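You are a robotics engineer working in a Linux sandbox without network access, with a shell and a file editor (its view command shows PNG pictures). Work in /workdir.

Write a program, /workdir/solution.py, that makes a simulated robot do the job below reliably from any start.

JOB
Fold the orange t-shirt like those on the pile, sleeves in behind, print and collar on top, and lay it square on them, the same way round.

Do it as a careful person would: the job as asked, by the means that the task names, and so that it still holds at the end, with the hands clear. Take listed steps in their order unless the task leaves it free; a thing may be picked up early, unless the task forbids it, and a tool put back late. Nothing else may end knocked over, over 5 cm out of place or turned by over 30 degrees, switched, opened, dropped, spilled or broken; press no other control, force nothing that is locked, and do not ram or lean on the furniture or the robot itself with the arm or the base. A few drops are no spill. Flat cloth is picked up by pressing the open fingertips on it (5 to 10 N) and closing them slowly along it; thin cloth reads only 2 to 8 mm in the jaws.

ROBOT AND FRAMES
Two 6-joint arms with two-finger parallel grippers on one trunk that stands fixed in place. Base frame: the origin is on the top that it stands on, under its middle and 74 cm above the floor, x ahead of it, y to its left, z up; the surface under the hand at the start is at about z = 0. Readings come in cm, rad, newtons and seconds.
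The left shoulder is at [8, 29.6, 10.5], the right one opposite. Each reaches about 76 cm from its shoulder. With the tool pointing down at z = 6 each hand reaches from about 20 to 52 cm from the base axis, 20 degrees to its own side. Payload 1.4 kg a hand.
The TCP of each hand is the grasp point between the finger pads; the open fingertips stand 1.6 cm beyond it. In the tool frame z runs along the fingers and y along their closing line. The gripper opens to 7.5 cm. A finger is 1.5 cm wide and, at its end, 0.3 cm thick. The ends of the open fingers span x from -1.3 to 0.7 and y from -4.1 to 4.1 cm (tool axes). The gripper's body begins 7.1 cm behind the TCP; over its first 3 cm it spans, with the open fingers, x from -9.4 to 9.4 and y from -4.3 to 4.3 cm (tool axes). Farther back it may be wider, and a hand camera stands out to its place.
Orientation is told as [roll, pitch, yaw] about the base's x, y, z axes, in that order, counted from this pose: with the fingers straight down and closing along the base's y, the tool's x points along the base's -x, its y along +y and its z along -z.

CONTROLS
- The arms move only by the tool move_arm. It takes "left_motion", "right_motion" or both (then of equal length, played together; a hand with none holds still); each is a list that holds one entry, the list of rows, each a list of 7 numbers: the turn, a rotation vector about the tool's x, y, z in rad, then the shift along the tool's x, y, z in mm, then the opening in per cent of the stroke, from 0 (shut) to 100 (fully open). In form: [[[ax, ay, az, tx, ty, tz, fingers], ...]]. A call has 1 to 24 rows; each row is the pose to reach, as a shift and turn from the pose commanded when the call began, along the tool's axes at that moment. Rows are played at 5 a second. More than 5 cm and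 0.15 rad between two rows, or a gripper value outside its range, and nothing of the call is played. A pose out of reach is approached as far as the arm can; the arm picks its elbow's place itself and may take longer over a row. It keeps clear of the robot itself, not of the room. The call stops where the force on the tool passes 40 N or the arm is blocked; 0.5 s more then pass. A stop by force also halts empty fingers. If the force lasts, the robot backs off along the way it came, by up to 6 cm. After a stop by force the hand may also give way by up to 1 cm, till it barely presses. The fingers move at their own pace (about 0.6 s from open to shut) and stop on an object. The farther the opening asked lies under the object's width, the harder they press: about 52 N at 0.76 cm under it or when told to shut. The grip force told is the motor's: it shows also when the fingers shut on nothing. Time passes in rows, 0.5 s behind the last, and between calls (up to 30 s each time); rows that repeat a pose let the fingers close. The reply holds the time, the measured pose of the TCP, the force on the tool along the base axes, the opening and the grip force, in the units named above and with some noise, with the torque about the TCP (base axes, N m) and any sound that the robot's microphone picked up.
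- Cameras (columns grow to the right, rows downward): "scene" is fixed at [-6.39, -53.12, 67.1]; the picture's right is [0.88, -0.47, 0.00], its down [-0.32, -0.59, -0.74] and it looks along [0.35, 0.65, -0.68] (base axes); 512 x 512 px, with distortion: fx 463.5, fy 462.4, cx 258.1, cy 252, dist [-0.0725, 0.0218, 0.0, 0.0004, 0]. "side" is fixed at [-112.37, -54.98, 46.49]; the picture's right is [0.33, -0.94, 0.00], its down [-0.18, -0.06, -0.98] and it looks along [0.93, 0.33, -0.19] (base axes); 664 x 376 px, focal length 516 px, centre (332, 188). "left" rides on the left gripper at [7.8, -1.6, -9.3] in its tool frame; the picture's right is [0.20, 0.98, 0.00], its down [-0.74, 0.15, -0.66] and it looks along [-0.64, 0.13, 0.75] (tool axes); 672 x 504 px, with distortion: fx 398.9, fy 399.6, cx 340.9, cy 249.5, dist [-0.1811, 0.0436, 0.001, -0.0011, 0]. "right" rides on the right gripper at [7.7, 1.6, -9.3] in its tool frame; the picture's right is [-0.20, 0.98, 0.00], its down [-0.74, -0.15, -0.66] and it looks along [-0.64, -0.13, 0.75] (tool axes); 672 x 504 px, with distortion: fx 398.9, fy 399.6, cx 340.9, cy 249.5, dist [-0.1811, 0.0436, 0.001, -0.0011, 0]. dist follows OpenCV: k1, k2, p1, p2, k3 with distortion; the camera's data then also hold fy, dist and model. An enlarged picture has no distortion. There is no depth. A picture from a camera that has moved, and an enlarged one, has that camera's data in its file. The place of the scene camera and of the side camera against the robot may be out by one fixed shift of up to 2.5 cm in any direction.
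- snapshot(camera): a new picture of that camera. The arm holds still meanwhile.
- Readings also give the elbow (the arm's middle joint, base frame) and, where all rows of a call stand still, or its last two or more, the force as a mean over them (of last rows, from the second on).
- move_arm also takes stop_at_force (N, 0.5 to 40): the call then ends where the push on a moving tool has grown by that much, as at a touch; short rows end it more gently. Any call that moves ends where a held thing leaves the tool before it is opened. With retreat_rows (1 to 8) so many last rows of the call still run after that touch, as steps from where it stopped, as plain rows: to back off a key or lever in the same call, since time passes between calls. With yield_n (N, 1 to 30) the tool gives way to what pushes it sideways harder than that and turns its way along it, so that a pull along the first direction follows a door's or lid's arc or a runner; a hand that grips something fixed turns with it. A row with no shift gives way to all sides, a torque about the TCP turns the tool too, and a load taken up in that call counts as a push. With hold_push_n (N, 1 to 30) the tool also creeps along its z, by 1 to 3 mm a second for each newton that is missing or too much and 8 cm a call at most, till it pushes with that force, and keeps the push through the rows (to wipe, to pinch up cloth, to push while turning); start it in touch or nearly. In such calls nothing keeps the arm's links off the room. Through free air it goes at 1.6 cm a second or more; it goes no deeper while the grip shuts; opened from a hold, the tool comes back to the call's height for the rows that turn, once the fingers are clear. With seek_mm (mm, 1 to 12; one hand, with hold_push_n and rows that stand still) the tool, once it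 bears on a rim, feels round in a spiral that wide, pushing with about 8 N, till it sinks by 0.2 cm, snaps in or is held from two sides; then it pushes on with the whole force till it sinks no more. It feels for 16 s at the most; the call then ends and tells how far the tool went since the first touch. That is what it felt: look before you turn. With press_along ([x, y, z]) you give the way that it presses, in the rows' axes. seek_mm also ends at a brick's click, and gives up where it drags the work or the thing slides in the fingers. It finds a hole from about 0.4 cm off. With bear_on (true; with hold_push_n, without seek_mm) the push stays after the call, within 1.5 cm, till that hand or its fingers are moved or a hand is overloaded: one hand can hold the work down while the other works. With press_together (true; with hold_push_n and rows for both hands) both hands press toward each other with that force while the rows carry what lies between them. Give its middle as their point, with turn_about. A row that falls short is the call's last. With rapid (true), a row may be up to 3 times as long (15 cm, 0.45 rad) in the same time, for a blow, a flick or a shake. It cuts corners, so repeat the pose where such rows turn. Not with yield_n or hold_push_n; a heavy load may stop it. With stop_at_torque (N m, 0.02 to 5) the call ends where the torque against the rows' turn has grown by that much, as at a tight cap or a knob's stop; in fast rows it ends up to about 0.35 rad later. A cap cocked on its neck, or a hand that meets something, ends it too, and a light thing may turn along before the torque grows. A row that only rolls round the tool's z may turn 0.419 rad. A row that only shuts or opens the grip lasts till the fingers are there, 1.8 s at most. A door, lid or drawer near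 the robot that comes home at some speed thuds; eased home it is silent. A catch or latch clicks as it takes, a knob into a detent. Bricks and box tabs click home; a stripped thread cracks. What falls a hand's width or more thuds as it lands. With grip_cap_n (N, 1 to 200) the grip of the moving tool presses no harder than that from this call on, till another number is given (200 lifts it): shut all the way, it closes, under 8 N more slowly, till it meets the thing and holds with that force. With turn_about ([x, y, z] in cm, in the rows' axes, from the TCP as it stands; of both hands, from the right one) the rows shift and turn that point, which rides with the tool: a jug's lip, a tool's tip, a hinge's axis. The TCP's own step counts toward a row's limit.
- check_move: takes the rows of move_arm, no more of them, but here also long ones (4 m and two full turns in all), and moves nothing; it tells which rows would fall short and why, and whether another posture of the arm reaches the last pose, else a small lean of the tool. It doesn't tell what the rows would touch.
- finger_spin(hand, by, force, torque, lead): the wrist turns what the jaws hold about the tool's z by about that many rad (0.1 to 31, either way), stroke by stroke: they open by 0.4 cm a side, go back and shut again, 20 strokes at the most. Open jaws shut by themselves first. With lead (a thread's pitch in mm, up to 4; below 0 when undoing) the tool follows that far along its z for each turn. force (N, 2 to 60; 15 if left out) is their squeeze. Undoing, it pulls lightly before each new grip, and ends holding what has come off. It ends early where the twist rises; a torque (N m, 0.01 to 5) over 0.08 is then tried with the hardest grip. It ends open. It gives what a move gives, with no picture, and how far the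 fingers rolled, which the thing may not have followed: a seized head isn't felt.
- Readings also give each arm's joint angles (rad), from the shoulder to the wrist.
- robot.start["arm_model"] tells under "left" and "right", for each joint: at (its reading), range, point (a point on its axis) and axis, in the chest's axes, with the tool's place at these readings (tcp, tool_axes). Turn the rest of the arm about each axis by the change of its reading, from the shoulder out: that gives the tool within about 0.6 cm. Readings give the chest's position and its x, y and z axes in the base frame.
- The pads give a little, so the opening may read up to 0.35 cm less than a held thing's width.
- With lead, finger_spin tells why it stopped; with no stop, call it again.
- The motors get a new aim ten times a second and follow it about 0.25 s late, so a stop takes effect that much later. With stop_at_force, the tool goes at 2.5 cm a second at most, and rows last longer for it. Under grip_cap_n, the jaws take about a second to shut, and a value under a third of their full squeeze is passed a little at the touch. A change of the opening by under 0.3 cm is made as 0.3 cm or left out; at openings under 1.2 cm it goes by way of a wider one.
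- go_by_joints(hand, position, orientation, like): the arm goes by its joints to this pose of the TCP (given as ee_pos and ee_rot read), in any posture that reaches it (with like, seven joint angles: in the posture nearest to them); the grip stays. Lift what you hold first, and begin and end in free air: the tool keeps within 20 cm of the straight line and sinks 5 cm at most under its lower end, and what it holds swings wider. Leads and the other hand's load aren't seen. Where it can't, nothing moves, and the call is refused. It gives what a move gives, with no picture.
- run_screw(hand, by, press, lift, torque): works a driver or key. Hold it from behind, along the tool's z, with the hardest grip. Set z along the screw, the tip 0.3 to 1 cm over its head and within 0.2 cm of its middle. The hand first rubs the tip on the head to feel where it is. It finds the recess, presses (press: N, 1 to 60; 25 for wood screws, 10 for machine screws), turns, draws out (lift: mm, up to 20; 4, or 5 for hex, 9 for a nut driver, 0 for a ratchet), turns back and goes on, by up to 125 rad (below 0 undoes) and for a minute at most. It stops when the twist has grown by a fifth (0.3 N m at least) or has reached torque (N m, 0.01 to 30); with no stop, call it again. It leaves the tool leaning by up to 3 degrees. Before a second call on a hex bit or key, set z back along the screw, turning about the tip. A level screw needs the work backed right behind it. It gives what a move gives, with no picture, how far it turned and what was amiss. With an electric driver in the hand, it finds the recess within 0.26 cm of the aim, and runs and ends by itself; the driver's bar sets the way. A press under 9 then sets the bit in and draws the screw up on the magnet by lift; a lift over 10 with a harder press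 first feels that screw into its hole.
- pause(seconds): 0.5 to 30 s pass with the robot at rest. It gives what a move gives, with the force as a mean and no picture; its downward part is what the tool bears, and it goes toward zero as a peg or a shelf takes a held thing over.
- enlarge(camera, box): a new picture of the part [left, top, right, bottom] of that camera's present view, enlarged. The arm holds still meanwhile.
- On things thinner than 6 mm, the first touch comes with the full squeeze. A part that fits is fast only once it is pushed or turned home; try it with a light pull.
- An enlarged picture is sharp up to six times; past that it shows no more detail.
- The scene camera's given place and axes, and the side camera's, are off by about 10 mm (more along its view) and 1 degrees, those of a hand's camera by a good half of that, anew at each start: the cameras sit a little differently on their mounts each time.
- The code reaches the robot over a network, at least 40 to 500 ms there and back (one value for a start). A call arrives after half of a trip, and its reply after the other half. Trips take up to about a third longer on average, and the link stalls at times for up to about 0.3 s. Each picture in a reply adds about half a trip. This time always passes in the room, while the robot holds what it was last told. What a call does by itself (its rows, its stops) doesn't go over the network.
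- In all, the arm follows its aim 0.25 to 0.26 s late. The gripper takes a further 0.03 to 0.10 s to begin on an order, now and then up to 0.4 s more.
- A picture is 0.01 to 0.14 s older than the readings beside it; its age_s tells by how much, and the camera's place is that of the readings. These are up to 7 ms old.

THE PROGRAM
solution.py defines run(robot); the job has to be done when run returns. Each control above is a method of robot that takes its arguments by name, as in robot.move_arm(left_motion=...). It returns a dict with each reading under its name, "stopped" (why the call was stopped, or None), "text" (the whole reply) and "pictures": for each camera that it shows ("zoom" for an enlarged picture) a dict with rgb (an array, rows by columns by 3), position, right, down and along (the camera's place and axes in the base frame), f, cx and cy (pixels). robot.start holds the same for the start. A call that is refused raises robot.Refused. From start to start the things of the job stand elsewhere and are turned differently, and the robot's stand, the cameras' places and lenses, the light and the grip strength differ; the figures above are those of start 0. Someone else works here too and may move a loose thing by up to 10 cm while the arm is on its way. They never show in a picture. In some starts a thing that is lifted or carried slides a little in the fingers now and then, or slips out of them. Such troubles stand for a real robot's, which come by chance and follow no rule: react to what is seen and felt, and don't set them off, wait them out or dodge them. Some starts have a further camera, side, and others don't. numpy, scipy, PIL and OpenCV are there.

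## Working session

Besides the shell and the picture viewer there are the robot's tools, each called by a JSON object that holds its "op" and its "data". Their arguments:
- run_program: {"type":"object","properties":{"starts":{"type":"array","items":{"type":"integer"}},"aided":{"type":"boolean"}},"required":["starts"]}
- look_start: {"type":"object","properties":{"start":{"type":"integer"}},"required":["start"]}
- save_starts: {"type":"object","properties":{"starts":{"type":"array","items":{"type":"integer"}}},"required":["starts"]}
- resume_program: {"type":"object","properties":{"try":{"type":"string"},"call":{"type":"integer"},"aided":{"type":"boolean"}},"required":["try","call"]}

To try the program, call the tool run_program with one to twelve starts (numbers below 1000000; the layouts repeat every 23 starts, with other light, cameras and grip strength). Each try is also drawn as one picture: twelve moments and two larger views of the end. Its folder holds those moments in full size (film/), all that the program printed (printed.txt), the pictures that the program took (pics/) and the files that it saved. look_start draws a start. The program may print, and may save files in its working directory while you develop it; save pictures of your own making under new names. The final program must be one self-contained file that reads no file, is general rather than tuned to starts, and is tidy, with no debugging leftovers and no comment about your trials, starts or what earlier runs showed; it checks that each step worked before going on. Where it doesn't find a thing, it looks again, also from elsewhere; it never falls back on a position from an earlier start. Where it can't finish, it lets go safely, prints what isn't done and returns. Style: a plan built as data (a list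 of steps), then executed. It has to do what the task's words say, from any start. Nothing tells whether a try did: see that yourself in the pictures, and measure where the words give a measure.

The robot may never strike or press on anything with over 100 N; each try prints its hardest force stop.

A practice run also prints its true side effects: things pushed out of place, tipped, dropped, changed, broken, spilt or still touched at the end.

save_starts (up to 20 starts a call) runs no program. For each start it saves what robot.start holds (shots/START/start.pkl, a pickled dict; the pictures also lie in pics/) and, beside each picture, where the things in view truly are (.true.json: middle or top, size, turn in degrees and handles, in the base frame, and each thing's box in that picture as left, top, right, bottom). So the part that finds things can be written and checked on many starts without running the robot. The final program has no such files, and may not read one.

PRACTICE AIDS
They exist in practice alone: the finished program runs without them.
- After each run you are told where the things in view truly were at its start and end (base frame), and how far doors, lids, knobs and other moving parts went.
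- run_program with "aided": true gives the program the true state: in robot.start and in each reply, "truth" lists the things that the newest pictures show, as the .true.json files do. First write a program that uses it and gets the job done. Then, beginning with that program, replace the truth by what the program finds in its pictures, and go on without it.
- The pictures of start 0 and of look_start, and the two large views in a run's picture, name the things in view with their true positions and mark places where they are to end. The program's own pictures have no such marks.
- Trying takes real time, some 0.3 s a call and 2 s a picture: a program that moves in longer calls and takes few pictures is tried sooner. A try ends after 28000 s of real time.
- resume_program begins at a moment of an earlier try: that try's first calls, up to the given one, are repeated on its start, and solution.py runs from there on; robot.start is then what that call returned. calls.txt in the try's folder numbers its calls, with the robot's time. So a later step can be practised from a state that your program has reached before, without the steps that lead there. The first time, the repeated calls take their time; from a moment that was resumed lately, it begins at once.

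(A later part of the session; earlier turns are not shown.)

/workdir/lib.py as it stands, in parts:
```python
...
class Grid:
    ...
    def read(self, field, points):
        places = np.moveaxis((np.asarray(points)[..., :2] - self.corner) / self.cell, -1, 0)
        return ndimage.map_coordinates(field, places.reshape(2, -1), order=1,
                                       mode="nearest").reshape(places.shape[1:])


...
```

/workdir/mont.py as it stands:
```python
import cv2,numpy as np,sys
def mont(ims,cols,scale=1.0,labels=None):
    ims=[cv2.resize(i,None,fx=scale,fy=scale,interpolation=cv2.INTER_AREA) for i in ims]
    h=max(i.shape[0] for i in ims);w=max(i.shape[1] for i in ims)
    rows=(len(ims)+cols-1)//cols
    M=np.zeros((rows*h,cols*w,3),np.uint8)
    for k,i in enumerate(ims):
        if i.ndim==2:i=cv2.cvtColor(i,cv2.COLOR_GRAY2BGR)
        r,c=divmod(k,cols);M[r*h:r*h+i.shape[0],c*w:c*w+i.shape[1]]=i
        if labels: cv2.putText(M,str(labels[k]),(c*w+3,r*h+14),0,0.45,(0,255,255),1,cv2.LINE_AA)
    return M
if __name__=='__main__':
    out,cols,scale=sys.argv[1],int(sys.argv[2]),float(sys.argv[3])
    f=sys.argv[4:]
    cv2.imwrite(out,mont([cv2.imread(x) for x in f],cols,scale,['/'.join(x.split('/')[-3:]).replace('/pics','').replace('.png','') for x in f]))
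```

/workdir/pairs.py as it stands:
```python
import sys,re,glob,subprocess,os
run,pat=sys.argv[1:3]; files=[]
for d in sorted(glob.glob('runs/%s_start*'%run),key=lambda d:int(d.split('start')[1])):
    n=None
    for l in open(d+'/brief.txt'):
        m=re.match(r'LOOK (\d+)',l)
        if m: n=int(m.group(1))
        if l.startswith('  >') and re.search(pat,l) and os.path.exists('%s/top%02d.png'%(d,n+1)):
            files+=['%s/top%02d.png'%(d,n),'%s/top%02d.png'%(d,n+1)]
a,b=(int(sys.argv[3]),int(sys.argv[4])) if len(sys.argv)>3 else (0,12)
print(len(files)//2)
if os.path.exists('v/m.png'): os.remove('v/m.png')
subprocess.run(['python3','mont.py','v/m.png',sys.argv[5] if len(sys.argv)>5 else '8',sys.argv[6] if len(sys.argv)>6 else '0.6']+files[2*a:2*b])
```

View /workdir/v/m.png

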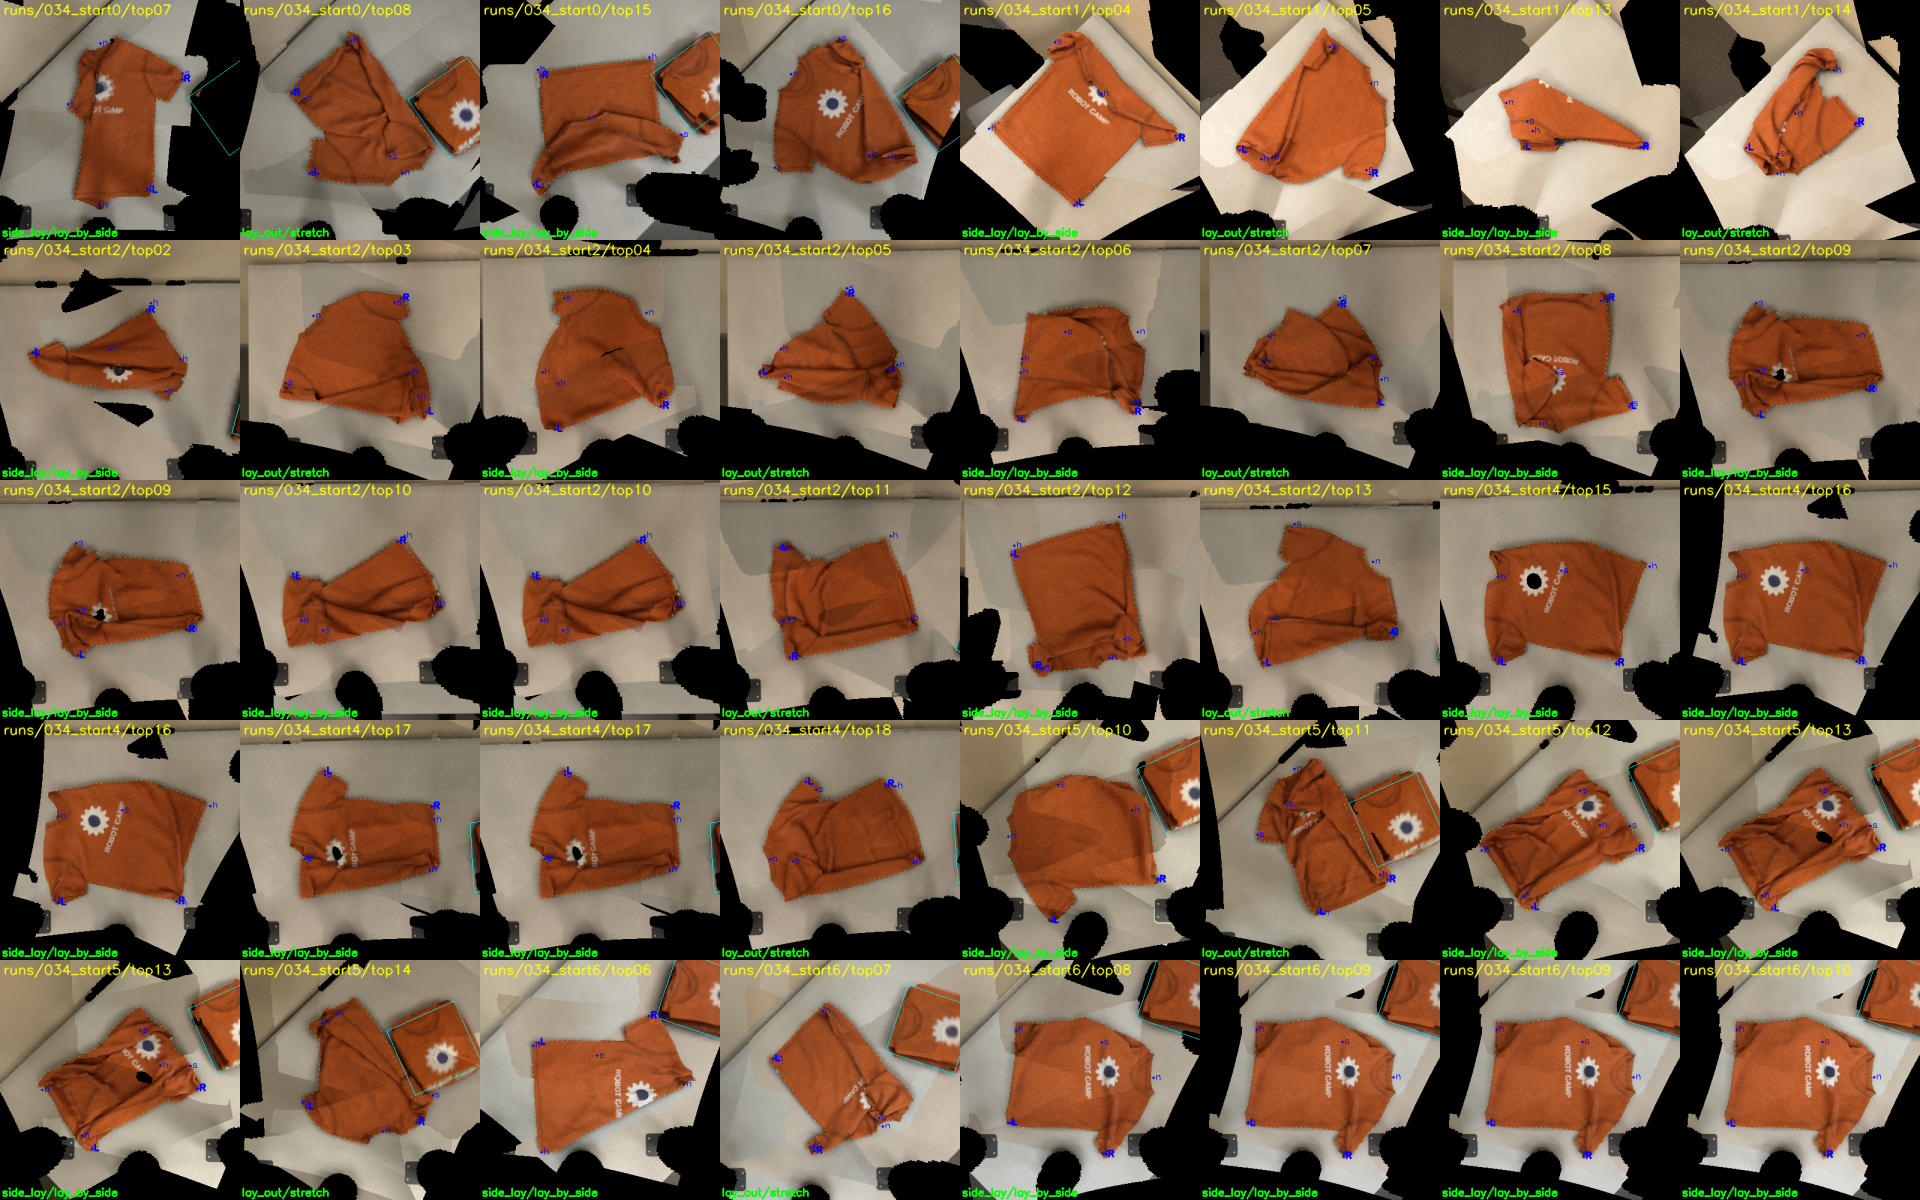

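```bash
cd /workdir && python3 pairs.py 034 side_lay 20 40; for s in 4 5 6; do echo "=== $s"; grep -v "^LOOK\|widths" runs/034_start$s/brief.txt | cut -c1-200; done
```

```text
57
=== 4
   pile [ 29. -49.] -86.5 [22.7 21. ] 4.0 true ([27.2, -49.5], -86.0) ([27.2, -49.0], -89.0)
SURVEY [(2, 63.0), (90, 37.5), (-179, 7.0), (-87, 85.0)] right 5 [33.1 22.8] -102 1 left 5 [ 34.4 -23. ] 104 -1
  > lay_out/string_out [33.5 25.9] 7 -1 48.0 0.0 cost 0.7 after 0 R[  8.8 -10.9]
  > lay_out/string_out [34.  25.7] -171 1 48.0 0.0 cost 0.5 after 0 R[ 37.7 -14.3]
  > lay_out/stretch [ 18.9 -12.2] 102 -1 29.0 cost 0.3 after 0 R[ 43.6 -21.6] L[33.9 24.8]
  > lay_out/stretch [12.9 -0.6] -87 1 40.0 cost 0.4 after 26 L[39.1  5.1] R[ 41.3 -27.9]
  > lay_out/stretch [12.6 -0. ] -89 1 40.0 cost 1.6 after 4 L[ 9.7 16.9] R[ 11.  -15.6]
#134 work move real=678 t=203.5 L3(9.6,16.6,1.1) e(0.2,0.1,1.6) F(-0.2,-0.5,2.8) w4.51 R3(11.1,-15.1,1.6) e(0.4,0.9,2.0) F(-0.4,0.2,1.6) w4.51  right hand out of reach, approached as far as the arm ca
  !! A move had to be broken off: a pose was out of reach.
  > lay_out/stretch [12.4 -4.1] 97 -1 40.0 cost 14.6 after 0 R[ 33.1 -23.1] L[ 11.1 -16.3]
#146 work move real=725 t=221.0 L4(11.4,-16.4,2.4) e(0.0,-0.6,3.7) F(0.3,-3.2,2.9) w4.51 R4(33.5,-23.2,1.3) e(1.3,0.4,2.4) F(0.2,1.8,3.7) w4.47  left hand out of reach, approached as far as the arm ca
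  !! A move had to be broken off: a pose was out of reach.
  > lay_out/stretch [12.5 -3.1] -80 1 40.0 cost 3.9 after 0 L[ 11.1 -17. ] R[ 32.9 -21.6]
#158 work move real=773 t=237.1 L4(11.3,-17.6,4.3) e(0.4,-2.3,6.1) F(1.0,-0.3,1.7) w4.51 R4(33.2,-21.5,2.6) e(1.2,0.4,3.2) F(0.2,-1.4,1.9) w4.49  left hand out of reach, approached as far as the arm c
  !! A move had to be broken off: a pose was out of reach.
  > lay_out/stretch [12.  -3.6] 98 -1 40.0 cost 6.0 after 0 R[ 33.5 -23.7] L[43.1 -1.9]
  !! A move had to be broken off: a pinch took no cloth.
  > lay_out/stretch [12.  -2.6] 98 -1 40.0 cost 13.4 after 0 R[ 34.  -23.7] L[ 10.9 -16.1]
#180 work move real=853 t=269.5 L2(10.9,-18.0,6.0) e(-0.0,-2.0,2.0) F(0.2,-3.2,2.7) w4.51 R2(33.7,-23.4,6.6) e(-0.3,0.3,2.6) F(1.6,2.7,1.7) w4.51  left hand out of reach, approached as far as the arm 
  !! A move had to be broken off: a pose was out of reach.
  > lay_out/stretch [13.  -0.2] 91 -1 40.0 cost 0.6 after 0 R[ 34.1 -23.7] L[42.8  7.6]
  > lay_out/string_out [33.8 25.9] 7 -1 48.0 0.0 cost 0.4 after 0 R[ 45.6 -12.3]
  > lay_out/string_out [33.8 25.8] -172 1 48.0 0.0 cost 0.4 after 0 R[ 41.2 -17.1]
  > lay_out/stretch [ 18.7 -12.9] -76 1 29.0 cost 0.3 after 0 L[35.4 24.6] R[ 40.3 -20.1]
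  !! A move had to be broken off: a pinch took no cloth.
  > lay_out/stretch [ 19.1 -13.1] -76 1 29.0 cost 0.4 after 0 L[35.2 22.8] R[ 39.9 -18.9]
  > lay_out/stretch [13.9 -0.6] 92 -1 40.0 cost 0.6 after 0 R[ 44.9 -26.6] L[28.4  6.1]
  > side_lay/lay_by_side [ 34.4 -23. ] 104 -1 23.203372885619345 cost 1.5 after 0 R[ 12.3 -17.9] L[12.3 17.2]
#273 work move real=1606 t=422.9 L3(12.0,17.1,0.2) e(-0.0,-0.2,0.6) F(1.8,0.2,5.0) w3.89 R3(12.6,-17.8,0.2) e(-0.2,0.2,0.7) F(2.0,-0.1,10.0) w3.98  left hand out of reach, approached as far as the arm
  !! A move had to be broken off: a pose was out of reach.
  > side_lay/lay_by_side [ 34.4 -23. ] 104 -1 23.203372885619345 cost 1.4 after 0 R[ 12.5 -17.9] L[12.1 17.4]
  > side_lay/lay_by_side [ 34.4 -23. ] 104 -1 23.203372885619345 cost 1.4 after 0 R[ 43.6 -25.5] L[54.2  6.6]
  > lay_out/stretch [12.  -3.5] 98 -1 40.0 cost 0.7 after 0 R[ 47.4 -16.6] L[48.1  7.3]
  > lay_out/stretch [12.1 -3.4] 97 -1 40.0 cost 0.6 after 0 R[46.9 -6.6] L[40.3 17.4]
  > lay_out/string_out [34.2 25.6] -172 1 48.0 0.0 cost 0.4 after 0 R[ 45.6 -13.9]
ENOUGH
=== 5
   pile [ 43.1 -28.7] -66.0 [22.2 21.1] 3.0 true ([44.2, -28.5], -63.0) ([43.9, -28.3], -65.0)
SURVEY [(43, 48.5), (134, 22.5), (-135, 22.0), (-45, 97.0)] right 38 [14. 21.] -72 1 left 30 [ 18.6 -17.4] 35 1
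  > lay_out/string_out [23.5 32.1] 1 -1 48.0 0.0 cost 0.9 after 0 R[ 22.6 -26.8]
#76 work move real=215 t=95.9 R8(23.9,22.2,12.1) e(0.6,-8.4,8.5) F(0.9,6.0,2.5) w0.33 stopped in row 6 (right hand): the arm was blocked (forearm on the other arm); the commanded pose is now the measu
  !! A move had to be broken off: stopped in row 6 (right hand): the arm was blocked (forearm on the other arm); the commanded pose is now the measured one.
  > lay_out/string_out [23.9 31.5] 0 -1 48.0 0.0 cost 0.3 after 0 L[33.4 17.8]
  > lay_out/string_out [24.  31.7] -180 1 48.0 0.0 cost 0.6 after 0 L[ 17.8 -16.1]
  > lay_out/stretch [15.6 21.1] -142 1 40.0 cost 1.9 after 10 L[32.5 -2.6] R[12.2  2.5]
  > lay_out/string_out [ 22.7 -40. ] -170 -1 48.0 0.0 cost 0.3 after 0 R[31.3 -0.4]
  > lay_out/string_out [ 22.7 -39.9] 9 1 48.0 0.0 cost 0.5 after 0 R[21.  -9.2]
  > lay_out/stretch [13.  -4.1] -66 1 29.0 cost 0.5 after 0 L[19.  -1.4] R[ 23.2 -40.3]
  > lay_out/stretch [ 7.8 -5.2] -67 1 40.0 cost 3.2 after 0 L[ 5.3 15.8] R[40.3 10.2]
#198 work move real=1245 t=287.6 L4(5.5,15.7,3.5) e(-0.4,-0.1,4.1) F(-2.3,-2.3,3.0) w4.51 R4(40.2,10.2,3.1) e(0.6,0.9,4.9) F(-0.4,0.3,2.1) w4.4  left hand out of reach, approached as far as the arm ca
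  !! A move had to be broken off: a pose was out of reach.
  > lay_out/stretch [10.3 -6.8] -62 1 40.0 cost 2.2 after 3 L[40.4  9.5] R[ 21.5 -22.3]
  > lay_out/stretch [ 7.7 -4.8] -69 1 40.0 cost 3.5 after 2 L[34.8 15.2] R[ 3.1 10.6]
  > side_lay/lay_by_side [ 18.6 -17.4] 35 1 22.66959724061256 cost 5.3 after 0 R[ 15.  -20.5] L[ 2.8 11.4]
  > lay_out/stretch [15.9 21.4] 37 -1 40.0 cost 1.9 after 0 R[ 25.2 -25.8] L[15.4 -5. ]
  > side_lay/lay_by_side [ 18.6 -17.4] 35 1 22.66959724061256 cost 15.1 after 0 R[ 24.2 -17. ] L[ 6.7 14.3]
#273 work move real=1847 t=419.6 L4(6.6,14.6,0.4) e(-0.0,-0.1,0.7) F(0.4,2.0,9.0) w4.0 R4(24.0,-16.9,0.2) e(0.6,0.4,0.8) F(-1.3,-0.3,8.9) w3.92  left hand out of reach, approached as far as the arm ca
  !! A move had to be broken off: a pose was out of reach.
  > side_lay/lay_by_side [ 18.6 -17.4] 35 1 22.66959724061256 cost 15.1 after 0 R[ 24.2 -17.3] L[ 6.2 14.6]
  > lay_out/stretch [ 7.4 -5.1] -66 1 40.0 cost 1.0 after 6 L[25.4  9.6] R[ 20.7 -23.4]
  > lay_out/lay_by_side [ 30.7 -11.7] 190 -1 24.0 cost 3.5 after 6 L[32.7 26.6] R[ 2.3 13. ]
ENOUGH
=== 6
   pile [ 52.  -35.9] -18.5 [21.1 21.4] 3.0 true ([51.2, -37.1], -17.0) ([50.8, -37.2], -19.0)
SURVEY [(45, 48.5), (134, 21.5), (-134, 21.5), (-44, 98.5)] right 8 [54.6  1.5] -138 -1 left 15 [ 21.5 -23. ] 39 1
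  > lay_out/string_out [ 26.3 -44.2] 169 -1 48.0 0.0 cost 0.3 after 0 R[ 24.9 -20.9]
  > lay_out/string_out [ 26.7 -44.6] -188 -1 48.0 0.0 cost 0.3 after 0 R[ 27.2 -10.1]
  > lay_out/stretch [15.5 -8.7] 114 -1 29.0 cost 0.6 after 0 R[ 25.8 -44.4] L[35.3 -2.9]
  > lay_out/string_out [ 26. -45.] 168 -1 48.0 0.0 cost 0.6 after 0 R[36.8 -1.2]
  > lay_out/string_out [ 26.5 -45.5] -10 1 48.0 0.0 cost 0.4 after 0 R[29.2 -1.7]
  > lay_out/stretch [15.7 -9.9] 115 -1 29.0 cost 0.6 after 0 R[ 25.1 -46.9] L[25.1  0.1]
  > side_lay/lay_by_side [54.6  1.5] -138 -1 21.585502592375533 cost 1.0 after 0 L[37.9 12.8] R[ 45.8 -20.3]
  > lay_out/stretch [9.2 1.2] 70 -1 40.0 cost 1.1 after 2 R[15.6 -1. ] L[43.3 11.6]
  > side_lay/lay_by_side [54.6  1.5] -138 -1 21.585502592375533 cost 1.8 after 0 L[13.9 15.8] R[  4.3 -13.2]
#191 work move real=1348 t=302.7 L4(14.2,15.8,1.5) e(0.2,-0.4,1.9) F(-0.7,0.0,2.5) w3.97 R4(4.5,-12.6,2.5) e(-0.1,1.3,3.1) F(-2.6,0.3,3.3) w3.94  right hand out of reach, approached as far as the arm 
  !! A move had to be broken off: a pose was out of reach.
  > side_lay/lay_by_side [54.6  1.5] -138 -1 21.585502592375533 cost 2.1 after 0 L[13.7 16.3] R[  3.9 -12.2]
#203 work move real=1376 t=317.1 L4(13.8,15.8,1.5) e(-0.0,-0.8,1.9) F(2.4,1.5,2.4) w3.97 R4(3.9,-11.7,2.0) e(-0.2,1.4,2.6) F(2.8,-1.1,3.0) w4.0  right hand out of reach, approached as far as the arm c
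  !! A move had to be broken off: a pose was out of reach.
  > side_lay/lay_by_side [54.6  1.5] -138 -1 21.585502592375533 cost 1.8 after 0 L[13.5 16.3] R[  4.1 -12.7]
#215 work move real=1403 t=331.9 L4(13.7,16.1,1.6) e(0.2,-0.5,2.0) F(-1.4,-1.8,2.3) w4.0 R4(4.2,-12.3,2.1) e(-0.1,1.1,2.7) F(-3.0,1.2,3.4) w4.0  right hand out of reach, approached as far as the arm c
  !! A move had to be broken off: a pose was out of reach.
  > side_lay/lay_by_side [54.6  1.5] -138 -1 21.585502592375533 cost 1.7 after 0 L[13.7 16.3] R[  4.3 -13.1]
#227 work move real=1429 t=346.5 L4(14.0,16.0,1.6) e(0.3,-0.6,2.0) F(-1.2,-2.6,2.6) w4.0 R4(4.8,-12.7,2.3) e(0.3,1.1,2.8) F(0.0,0.7,3.0) w4.0  right hand out of reach, approached as far as the arm can
  !! A move had to be broken off: a pose was out of reach.
  > side_lay/lay_by_side [54.6  1.5] -138 -1 21.585502592375533 cost 2.1 after 0 L[13.7 16.3] R[  3.9 -12.2]
#239 work move real=1456 t=361.6 L4(13.7,15.9,0.2) e(-0.1,-0.7,0.6) F(-0.7,-0.1,4.6) w3.97 R4(4.0,-11.3,1.8) e(-0.1,1.7,2.4) F(-1.6,0.7,3.1) w4.03  right hand out of reach, approached as far as the ar
  !! A move had to be broken off: a pose was out of reach.
  > side_lay/lay_by_side [54.6  1.5] -138 -1 21.585502592375533 cost 1.7 after 0 L[13.9 16.5] R[  4.3 -12.9]
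#251 work move real=1491 t=377.3 L4(14.1,16.0,0.3) e(0.1,-0.8,0.7) F(-0.1,0.5,4.0) w3.97 R4(4.8,-12.3,1.0) e(0.2,1.2,1.6) F(-3.2,0.5,3.5) w4.0  right hand out of reach, approached as far as the arm ca
  !! A move had to be broken off: a pose was out of reach.
  > side_lay/lay_by_side [54.6  1.5] -138 -1 21.585502592375533 cost 1.8 after 0 L[13.9 16.8] R[  4.3 -12.4]
#263 work move real=1525 t=392.9 L4(14.1,16.4,1.6) e(0.2,-0.7,2.0) F(0.3,1.2,2.2) w4.0 R4(4.6,-12.0,2.1) e(-0.0,1.2,2.7) F(-1.9,1.5,3.0) w3.94  right hand out of reach, approached as far as the arm ca
  !! A move had to be broken off: a pose was out of reach.
  > side_lay/lay_by_side [54.6  1.5] -138 -1 21.585502592375533 cost 1.8 after 0 L[14.1 16.8] R[  4.3 -12.4]
#275 work move real=1548 t=407.0 L4(14.1,16.8,1.4) e(-0.1,-0.2,1.8) F(1.3,-0.4,2.1) w3.97 R4(4.5,-12.0,2.4) e(-0.1,1.1,3.0) F(-2.7,1.1,2.6) w4.0  right hand out of reach, approached as far as the arm 
  !! A move had to be broken off: a pose was out of reach.
  > side_lay/lay_by_side [54.6  1.5] -138 -1 21.585502592375533 cost 1.8 after 0 L[13.9 16.8] R[  4.3 -12.4]
#287 work move real=1574 t=421.7 L4(14.1,16.4,1.8) e(0.1,-0.6,2.2) F(-2.0,-2.3,3.2) w4.0 R4(4.7,-12.0,2.2) e(0.1,1.2,2.8) F(-2.3,2.0,2.7) w3.97  right hand out of reach, approached as far as the arm c
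  !! A move had to be broken off: a pose was out of reach.
  > side_lay/lay_by_side [54.6  1.5] -138 -1 21.585502592375533 cost 1.8 after 0 L[13.9 16.8] R[  4.3 -12.4]
#299 work move real=1603 t=436.6 L4(13.9,16.5,0.3) e(-0.1,-0.6,0.6) F(1.7,1.7,3.5) w3.94 R4(4.7,-11.8,2.0) e(0.1,1.4,2.6) F(-2.7,0.6,3.0) w4.0  right hand out of reach, approached as far as the arm ca
  !! A move had to be broken off: a pose was out of reach.
  > side_lay/lay_by_side [54.6  1.5] -138 -1 21.585502592375533 cost 1.8 after 0 L[14.2 17. ] R[  4.3 -12.4]
#311 work move real=1642 t=452.3 L4(14.4,16.8,0.4) e(0.2,-0.6,0.8) F(-1.6,-1.4,3.1) w3.97 R4(4.7,-11.8,2.0) e(0.1,1.4,2.6) F(-2.3,0.8,3.0) w4.03  right hand out of reach, approached as far as the arm 
  !! A move had to be broken off: a pose was out of reach.
  > side_lay/lay_by_side [54.6  1.5] -138 -1 21.585502592375533 cost 1.8 after 0 L[14.2 17. ] R[  4.3 -12.4]
#323 work move real=1679 t=467.4 L4(14.1,16.8,0.2) e(-0.2,-0.5,0.6) F(1.1,0.3,9.0) w4.0 R4(4.8,-11.8,2.0) e(0.2,1.4,2.7) F(-1.7,1.8,2.9) w3.97  right hand out of reach, approached as far as the arm ca
  !! A move had to be broken off: a pose was out of reach.
  > side_lay/lay_by_side [54.6  1.5] -138 -1 21.585502592375533 cost 1.8 after 0 L[14.1 17.5] R[  4.3 -12.2]
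#335 work move real=1717 t=482.4 L4(14.3,17.2,0.3) e(0.1,-0.6,0.7) F(1.8,2.2,3.1) w3.97 R4(4.6,-11.6,1.9) e(0.0,1.3,2.6) F(-0.6,0.1,3.0) w4.0  right hand out of reach, approached as far as the arm can
  !! A move had to be broken off: a pose was out of reach.
  > side_lay/lay_by_side [54.6  1.5] -138 -1 21.585502592375533 cost 1.8 after 0 L[14.2 17.5] R[  4.3 -12.2]
#347 work move real=1754 t=497.0 L4(14.4,17.2,0.2) e(0.2,-0.6,0.5) F(0.1,-0.3,6.8) w3.94 R4(4.5,-11.5,1.9) e(-0.1,1.4,2.5) F(2.5,0.0,3.1) w3.97  right hand out of reach, approached as far as the arm c
  !! A move had to be broken off: a pose was out of reach.
  > side_lay/lay_by_side [54.6  1.5] -138 -1 21.585502592375533 cost 1.8 after 0 L[14.4 18. ] R[  4.3 -12.2]
#359 work move real=1785 t=512.8 L4(14.5,17.7,1.5) e(0.1,-0.6,1.8) F(0.7,0.8,2.8) w3.97 R4(4.4,-12.0,2.1) e(-0.2,1.0,2.8) F(-2.8,-0.5,3.4) w4.0  right hand out of reach, approached as far as the arm c
  !! A move had to be broken off: a pose was out of reach.
  > side_lay/lay_by_side [54.6  1.5] -138 -1 21.585502592375533 cost 1.8 after 0 L[14.2 17.8] R[  4.6 -12.4]
#371 work move real=1812 t=528.5 L4(14.6,18.0,0.3) e(0.3,-0.1,0.7) F(-1.1,-1.6,3.0) w3.97 R4(4.6,-11.8,1.6) e(-0.2,1.4,2.2) F(1.3,-0.9,2.2) w4.0  right hand out of reach, approached as far as the arm 
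  !! A move had to be broken off: a pose was out of reach.
  > side_lay/lay_by_side [54.6  1.5] -138 -1 21.585502592375533 cost 1.8 after 0 L[14.4 18. ] R[  4.4 -11.7]
#383 work move real=1852 t=544.7 L4(15.0,17.5,1.6) e(0.6,-0.8,2.0) F(0.5,0.5,3.1) w3.97 R4(4.6,-11.2,2.0) e(-0.1,1.3,2.6) F(-1.3,0.4,3.1) w4.03  right hand out of reach, approached as far as the arm c
  !! A move had to be broken off: a pose was out of reach.
  > side_lay/lay_by_side [54.6  1.5] -138 -1 21.585502592375533 cost 1.8 after 0 L[14.4 18. ] R[  4.1 -11.7]
#395 work move real=1881 t=560.3 L4(14.7,17.9,0.2) e(0.3,-0.4,0.6) F(-1.4,-2.7,3.7) w4.0 R4(4.3,-11.0,1.8) e(-0.1,1.6,2.4) F(-0.8,0.8,3.4) w3.97  right hand out of reach, approached as far as the arm 
  !! A move had to be broken off: a pose was out of reach.
  > side_lay/lay_by_side [54.6  1.5] -138 -1 21.585502592375533 cost 1.8 after 0 L[14.7 18.3] R[  4.3 -12.2]
#407 work move real=1923 t=576.1 L4(15.0,17.8,0.2) e(0.2,-0.8,0.5) F(-0.3,-0.4,4.3) w4.0 R4(4.5,-11.4,1.6) e(-0.1,1.5,2.2) F(-1.1,0.7,2.9) w3.97  right hand out of reach, approached as far as the arm 
  !! A move had to be broken off: a pose was out of reach.
  > side_lay/lay_by_side [54.6  1.5] -138 -1 21.585502592375533 cost 1.8 after 0 L[14.7 18.3] R[  4.1 -11.5]
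#419 work move real=1963 t=592.2 L4(14.8,17.9,0.4) e(0.1,-0.6,0.8) F(0.0,1.0,2.4) w4.03 R4(4.3,-11.0,1.5) e(-0.1,1.3,2.2) F(-0.1,-0.9,2.6) w4.0  right hand out of reach, approached as far as the arm c
  !! A move had to be broken off: a pose was out of reach.
  > side_lay/lay_by_side [54.6  1.5] -138 -1 21.585502592375533 cost 1.8 after 0 L[14.9 18.5] R[  4.1 -11.7]
#431 work move real=2001 t=607.9 L4(15.1,18.3,0.3) e(0.1,-0.5,0.6) F(-1.6,-0.5,3.2) w3.97 R4(4.3,-10.8,0.7) e(-0.1,1.7,1.3) F(-0.9,1.7,3.3) w3.97  right hand out of reach, approached as far as the arm
  !! A move had to be broken off: a pose was out of reach.
  > side_lay/lay_by_side [54.6  1.5] -138 -1 21.585502592375533 cost 1.8 after 0 L[15.1 18.8] R[  4.6 -11.7]
#443 work move real=2038 t=623.8 L4(15.2,18.6,0.1) e(0.0,-0.4,0.5) F(-1.4,-0.2,11.2) w3.94 R4(4.9,-10.9,0.1) e(0.0,1.5,0.8) F(0.1,-0.8,3.1) w4.0  right hand out of reach, approached as far as the arm 
  !! A move had to be broken off: a pose was out of reach.
  > side_lay/lay_by_side [54.6  1.5] -138 -1 21.585502592375533 cost 1.8 after 0 L[14.9 19. ] R[  4.1 -11.2]
ENOUGH
```

View /workdir/v/m.png

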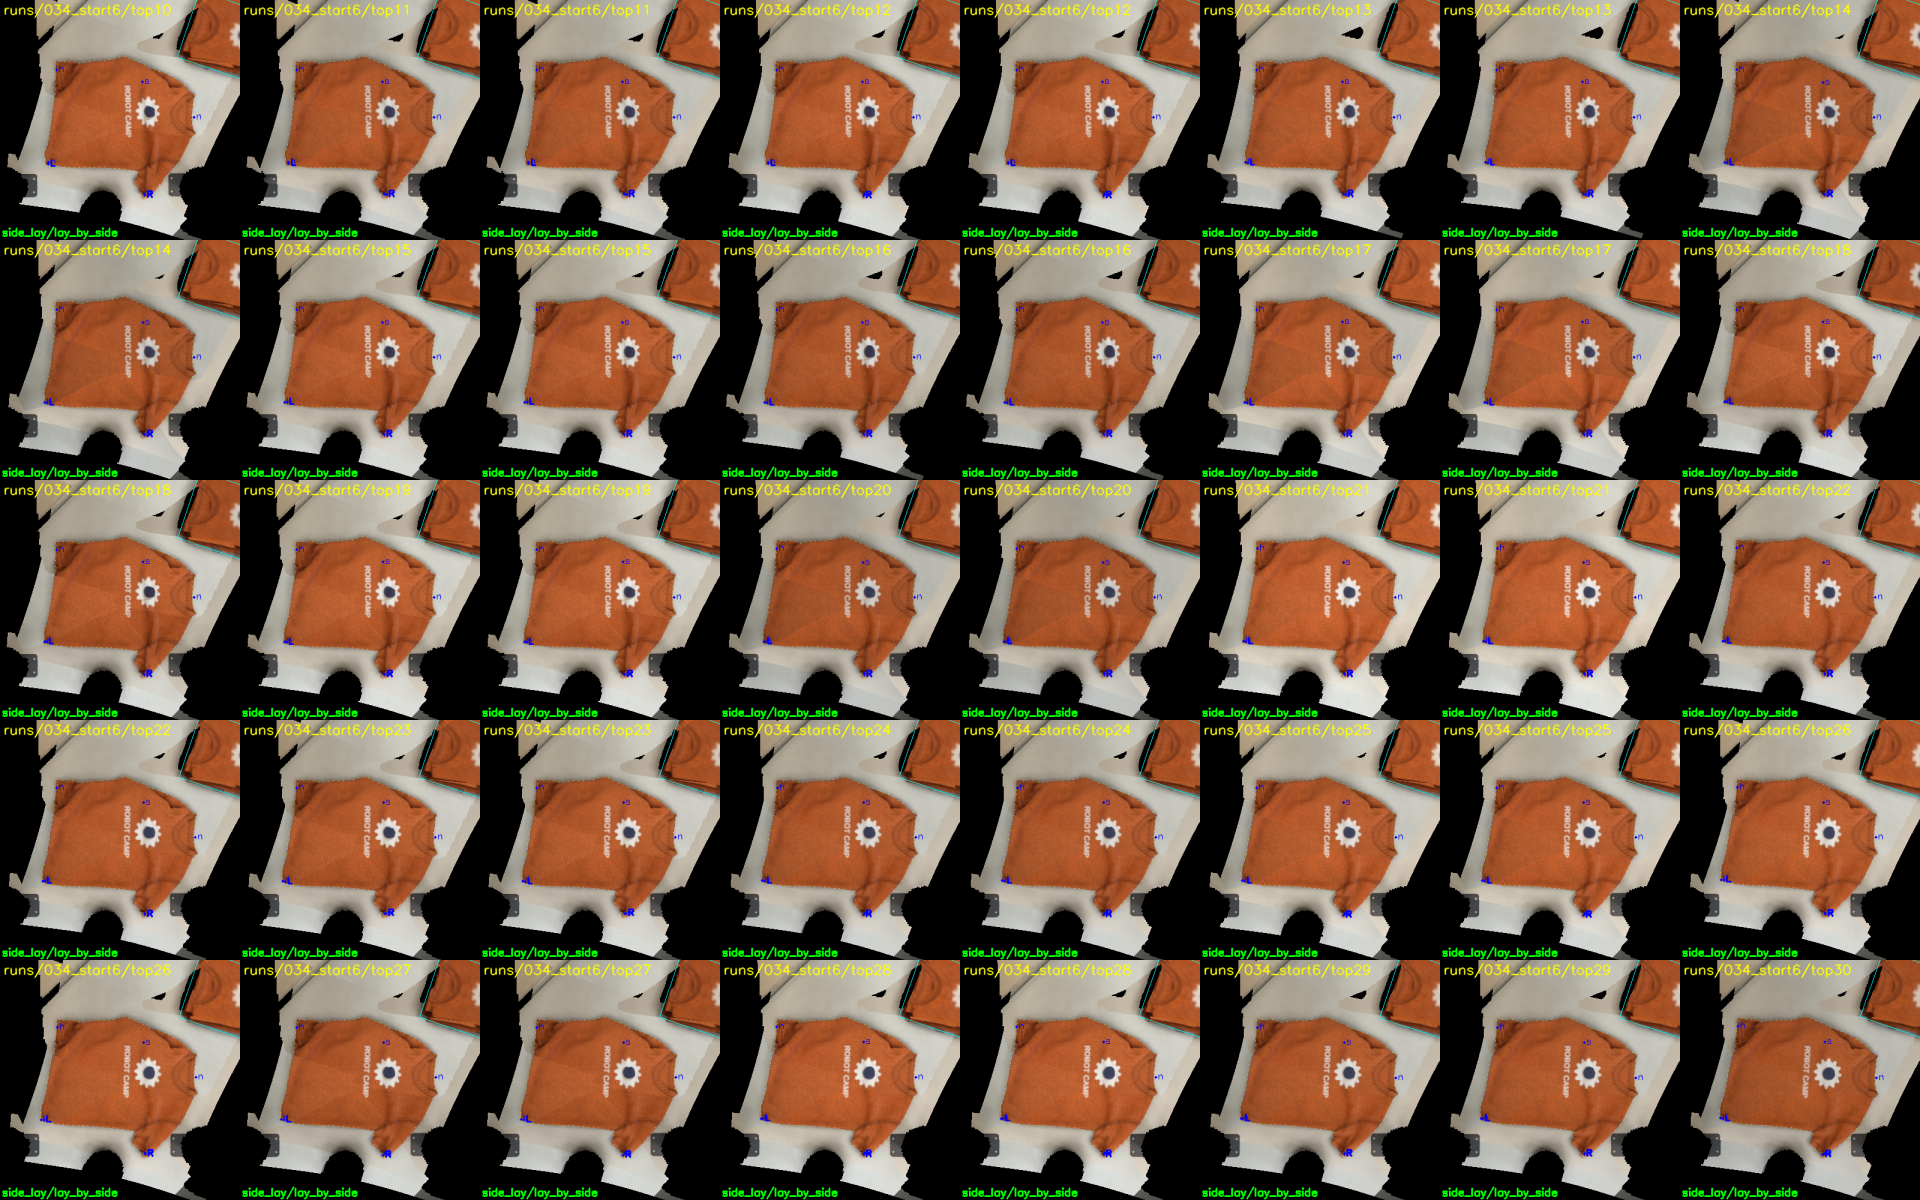

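```bash
cd /workdir && python3 - <<'E'
import re
s=open('pairs.py').read()
s=s.replace("""        if l.startswith('  >') and""","""        if l.startswith('  !!') and files and files[-2]=='%s/top%02d.png'%(d,n): del files[-2:]
        if l.startswith('  >') and""")
open('pairs.py','w').write(s)
E
python3 pairs.py 034 side_lay 15 40; grep -h "out of reach, app" runs/034*/brief.txt | grep -o "(row [0-9]*: [^;)]*" | sed 's/(row [0-9]*: //' | sort | uniq -c; grep -h "!!" runs/034*/brief.txt | cut -c1-110| sort | uniq -c
```

```text
30
      1 the arm can't take that pose from this posture
      1 the arm is stretched
     12 the arm would meet the other arm
     31 the arm would meet the robot's body
      4   !! A move had to be broken off: a pinch took no cloth.
     38   !! A move had to be broken off: a pose was out of reach.
      1   !! A move had to be broken off: stopped in row 4 (right hand): the force on the tool passed its limit at 40 
      1   !! A move had to be broken off: stopped in row 6 (right hand): the arm was blocked (forearm on the other arm
      1   !! A move had to be broken off: there is no clear way for the arms.
```

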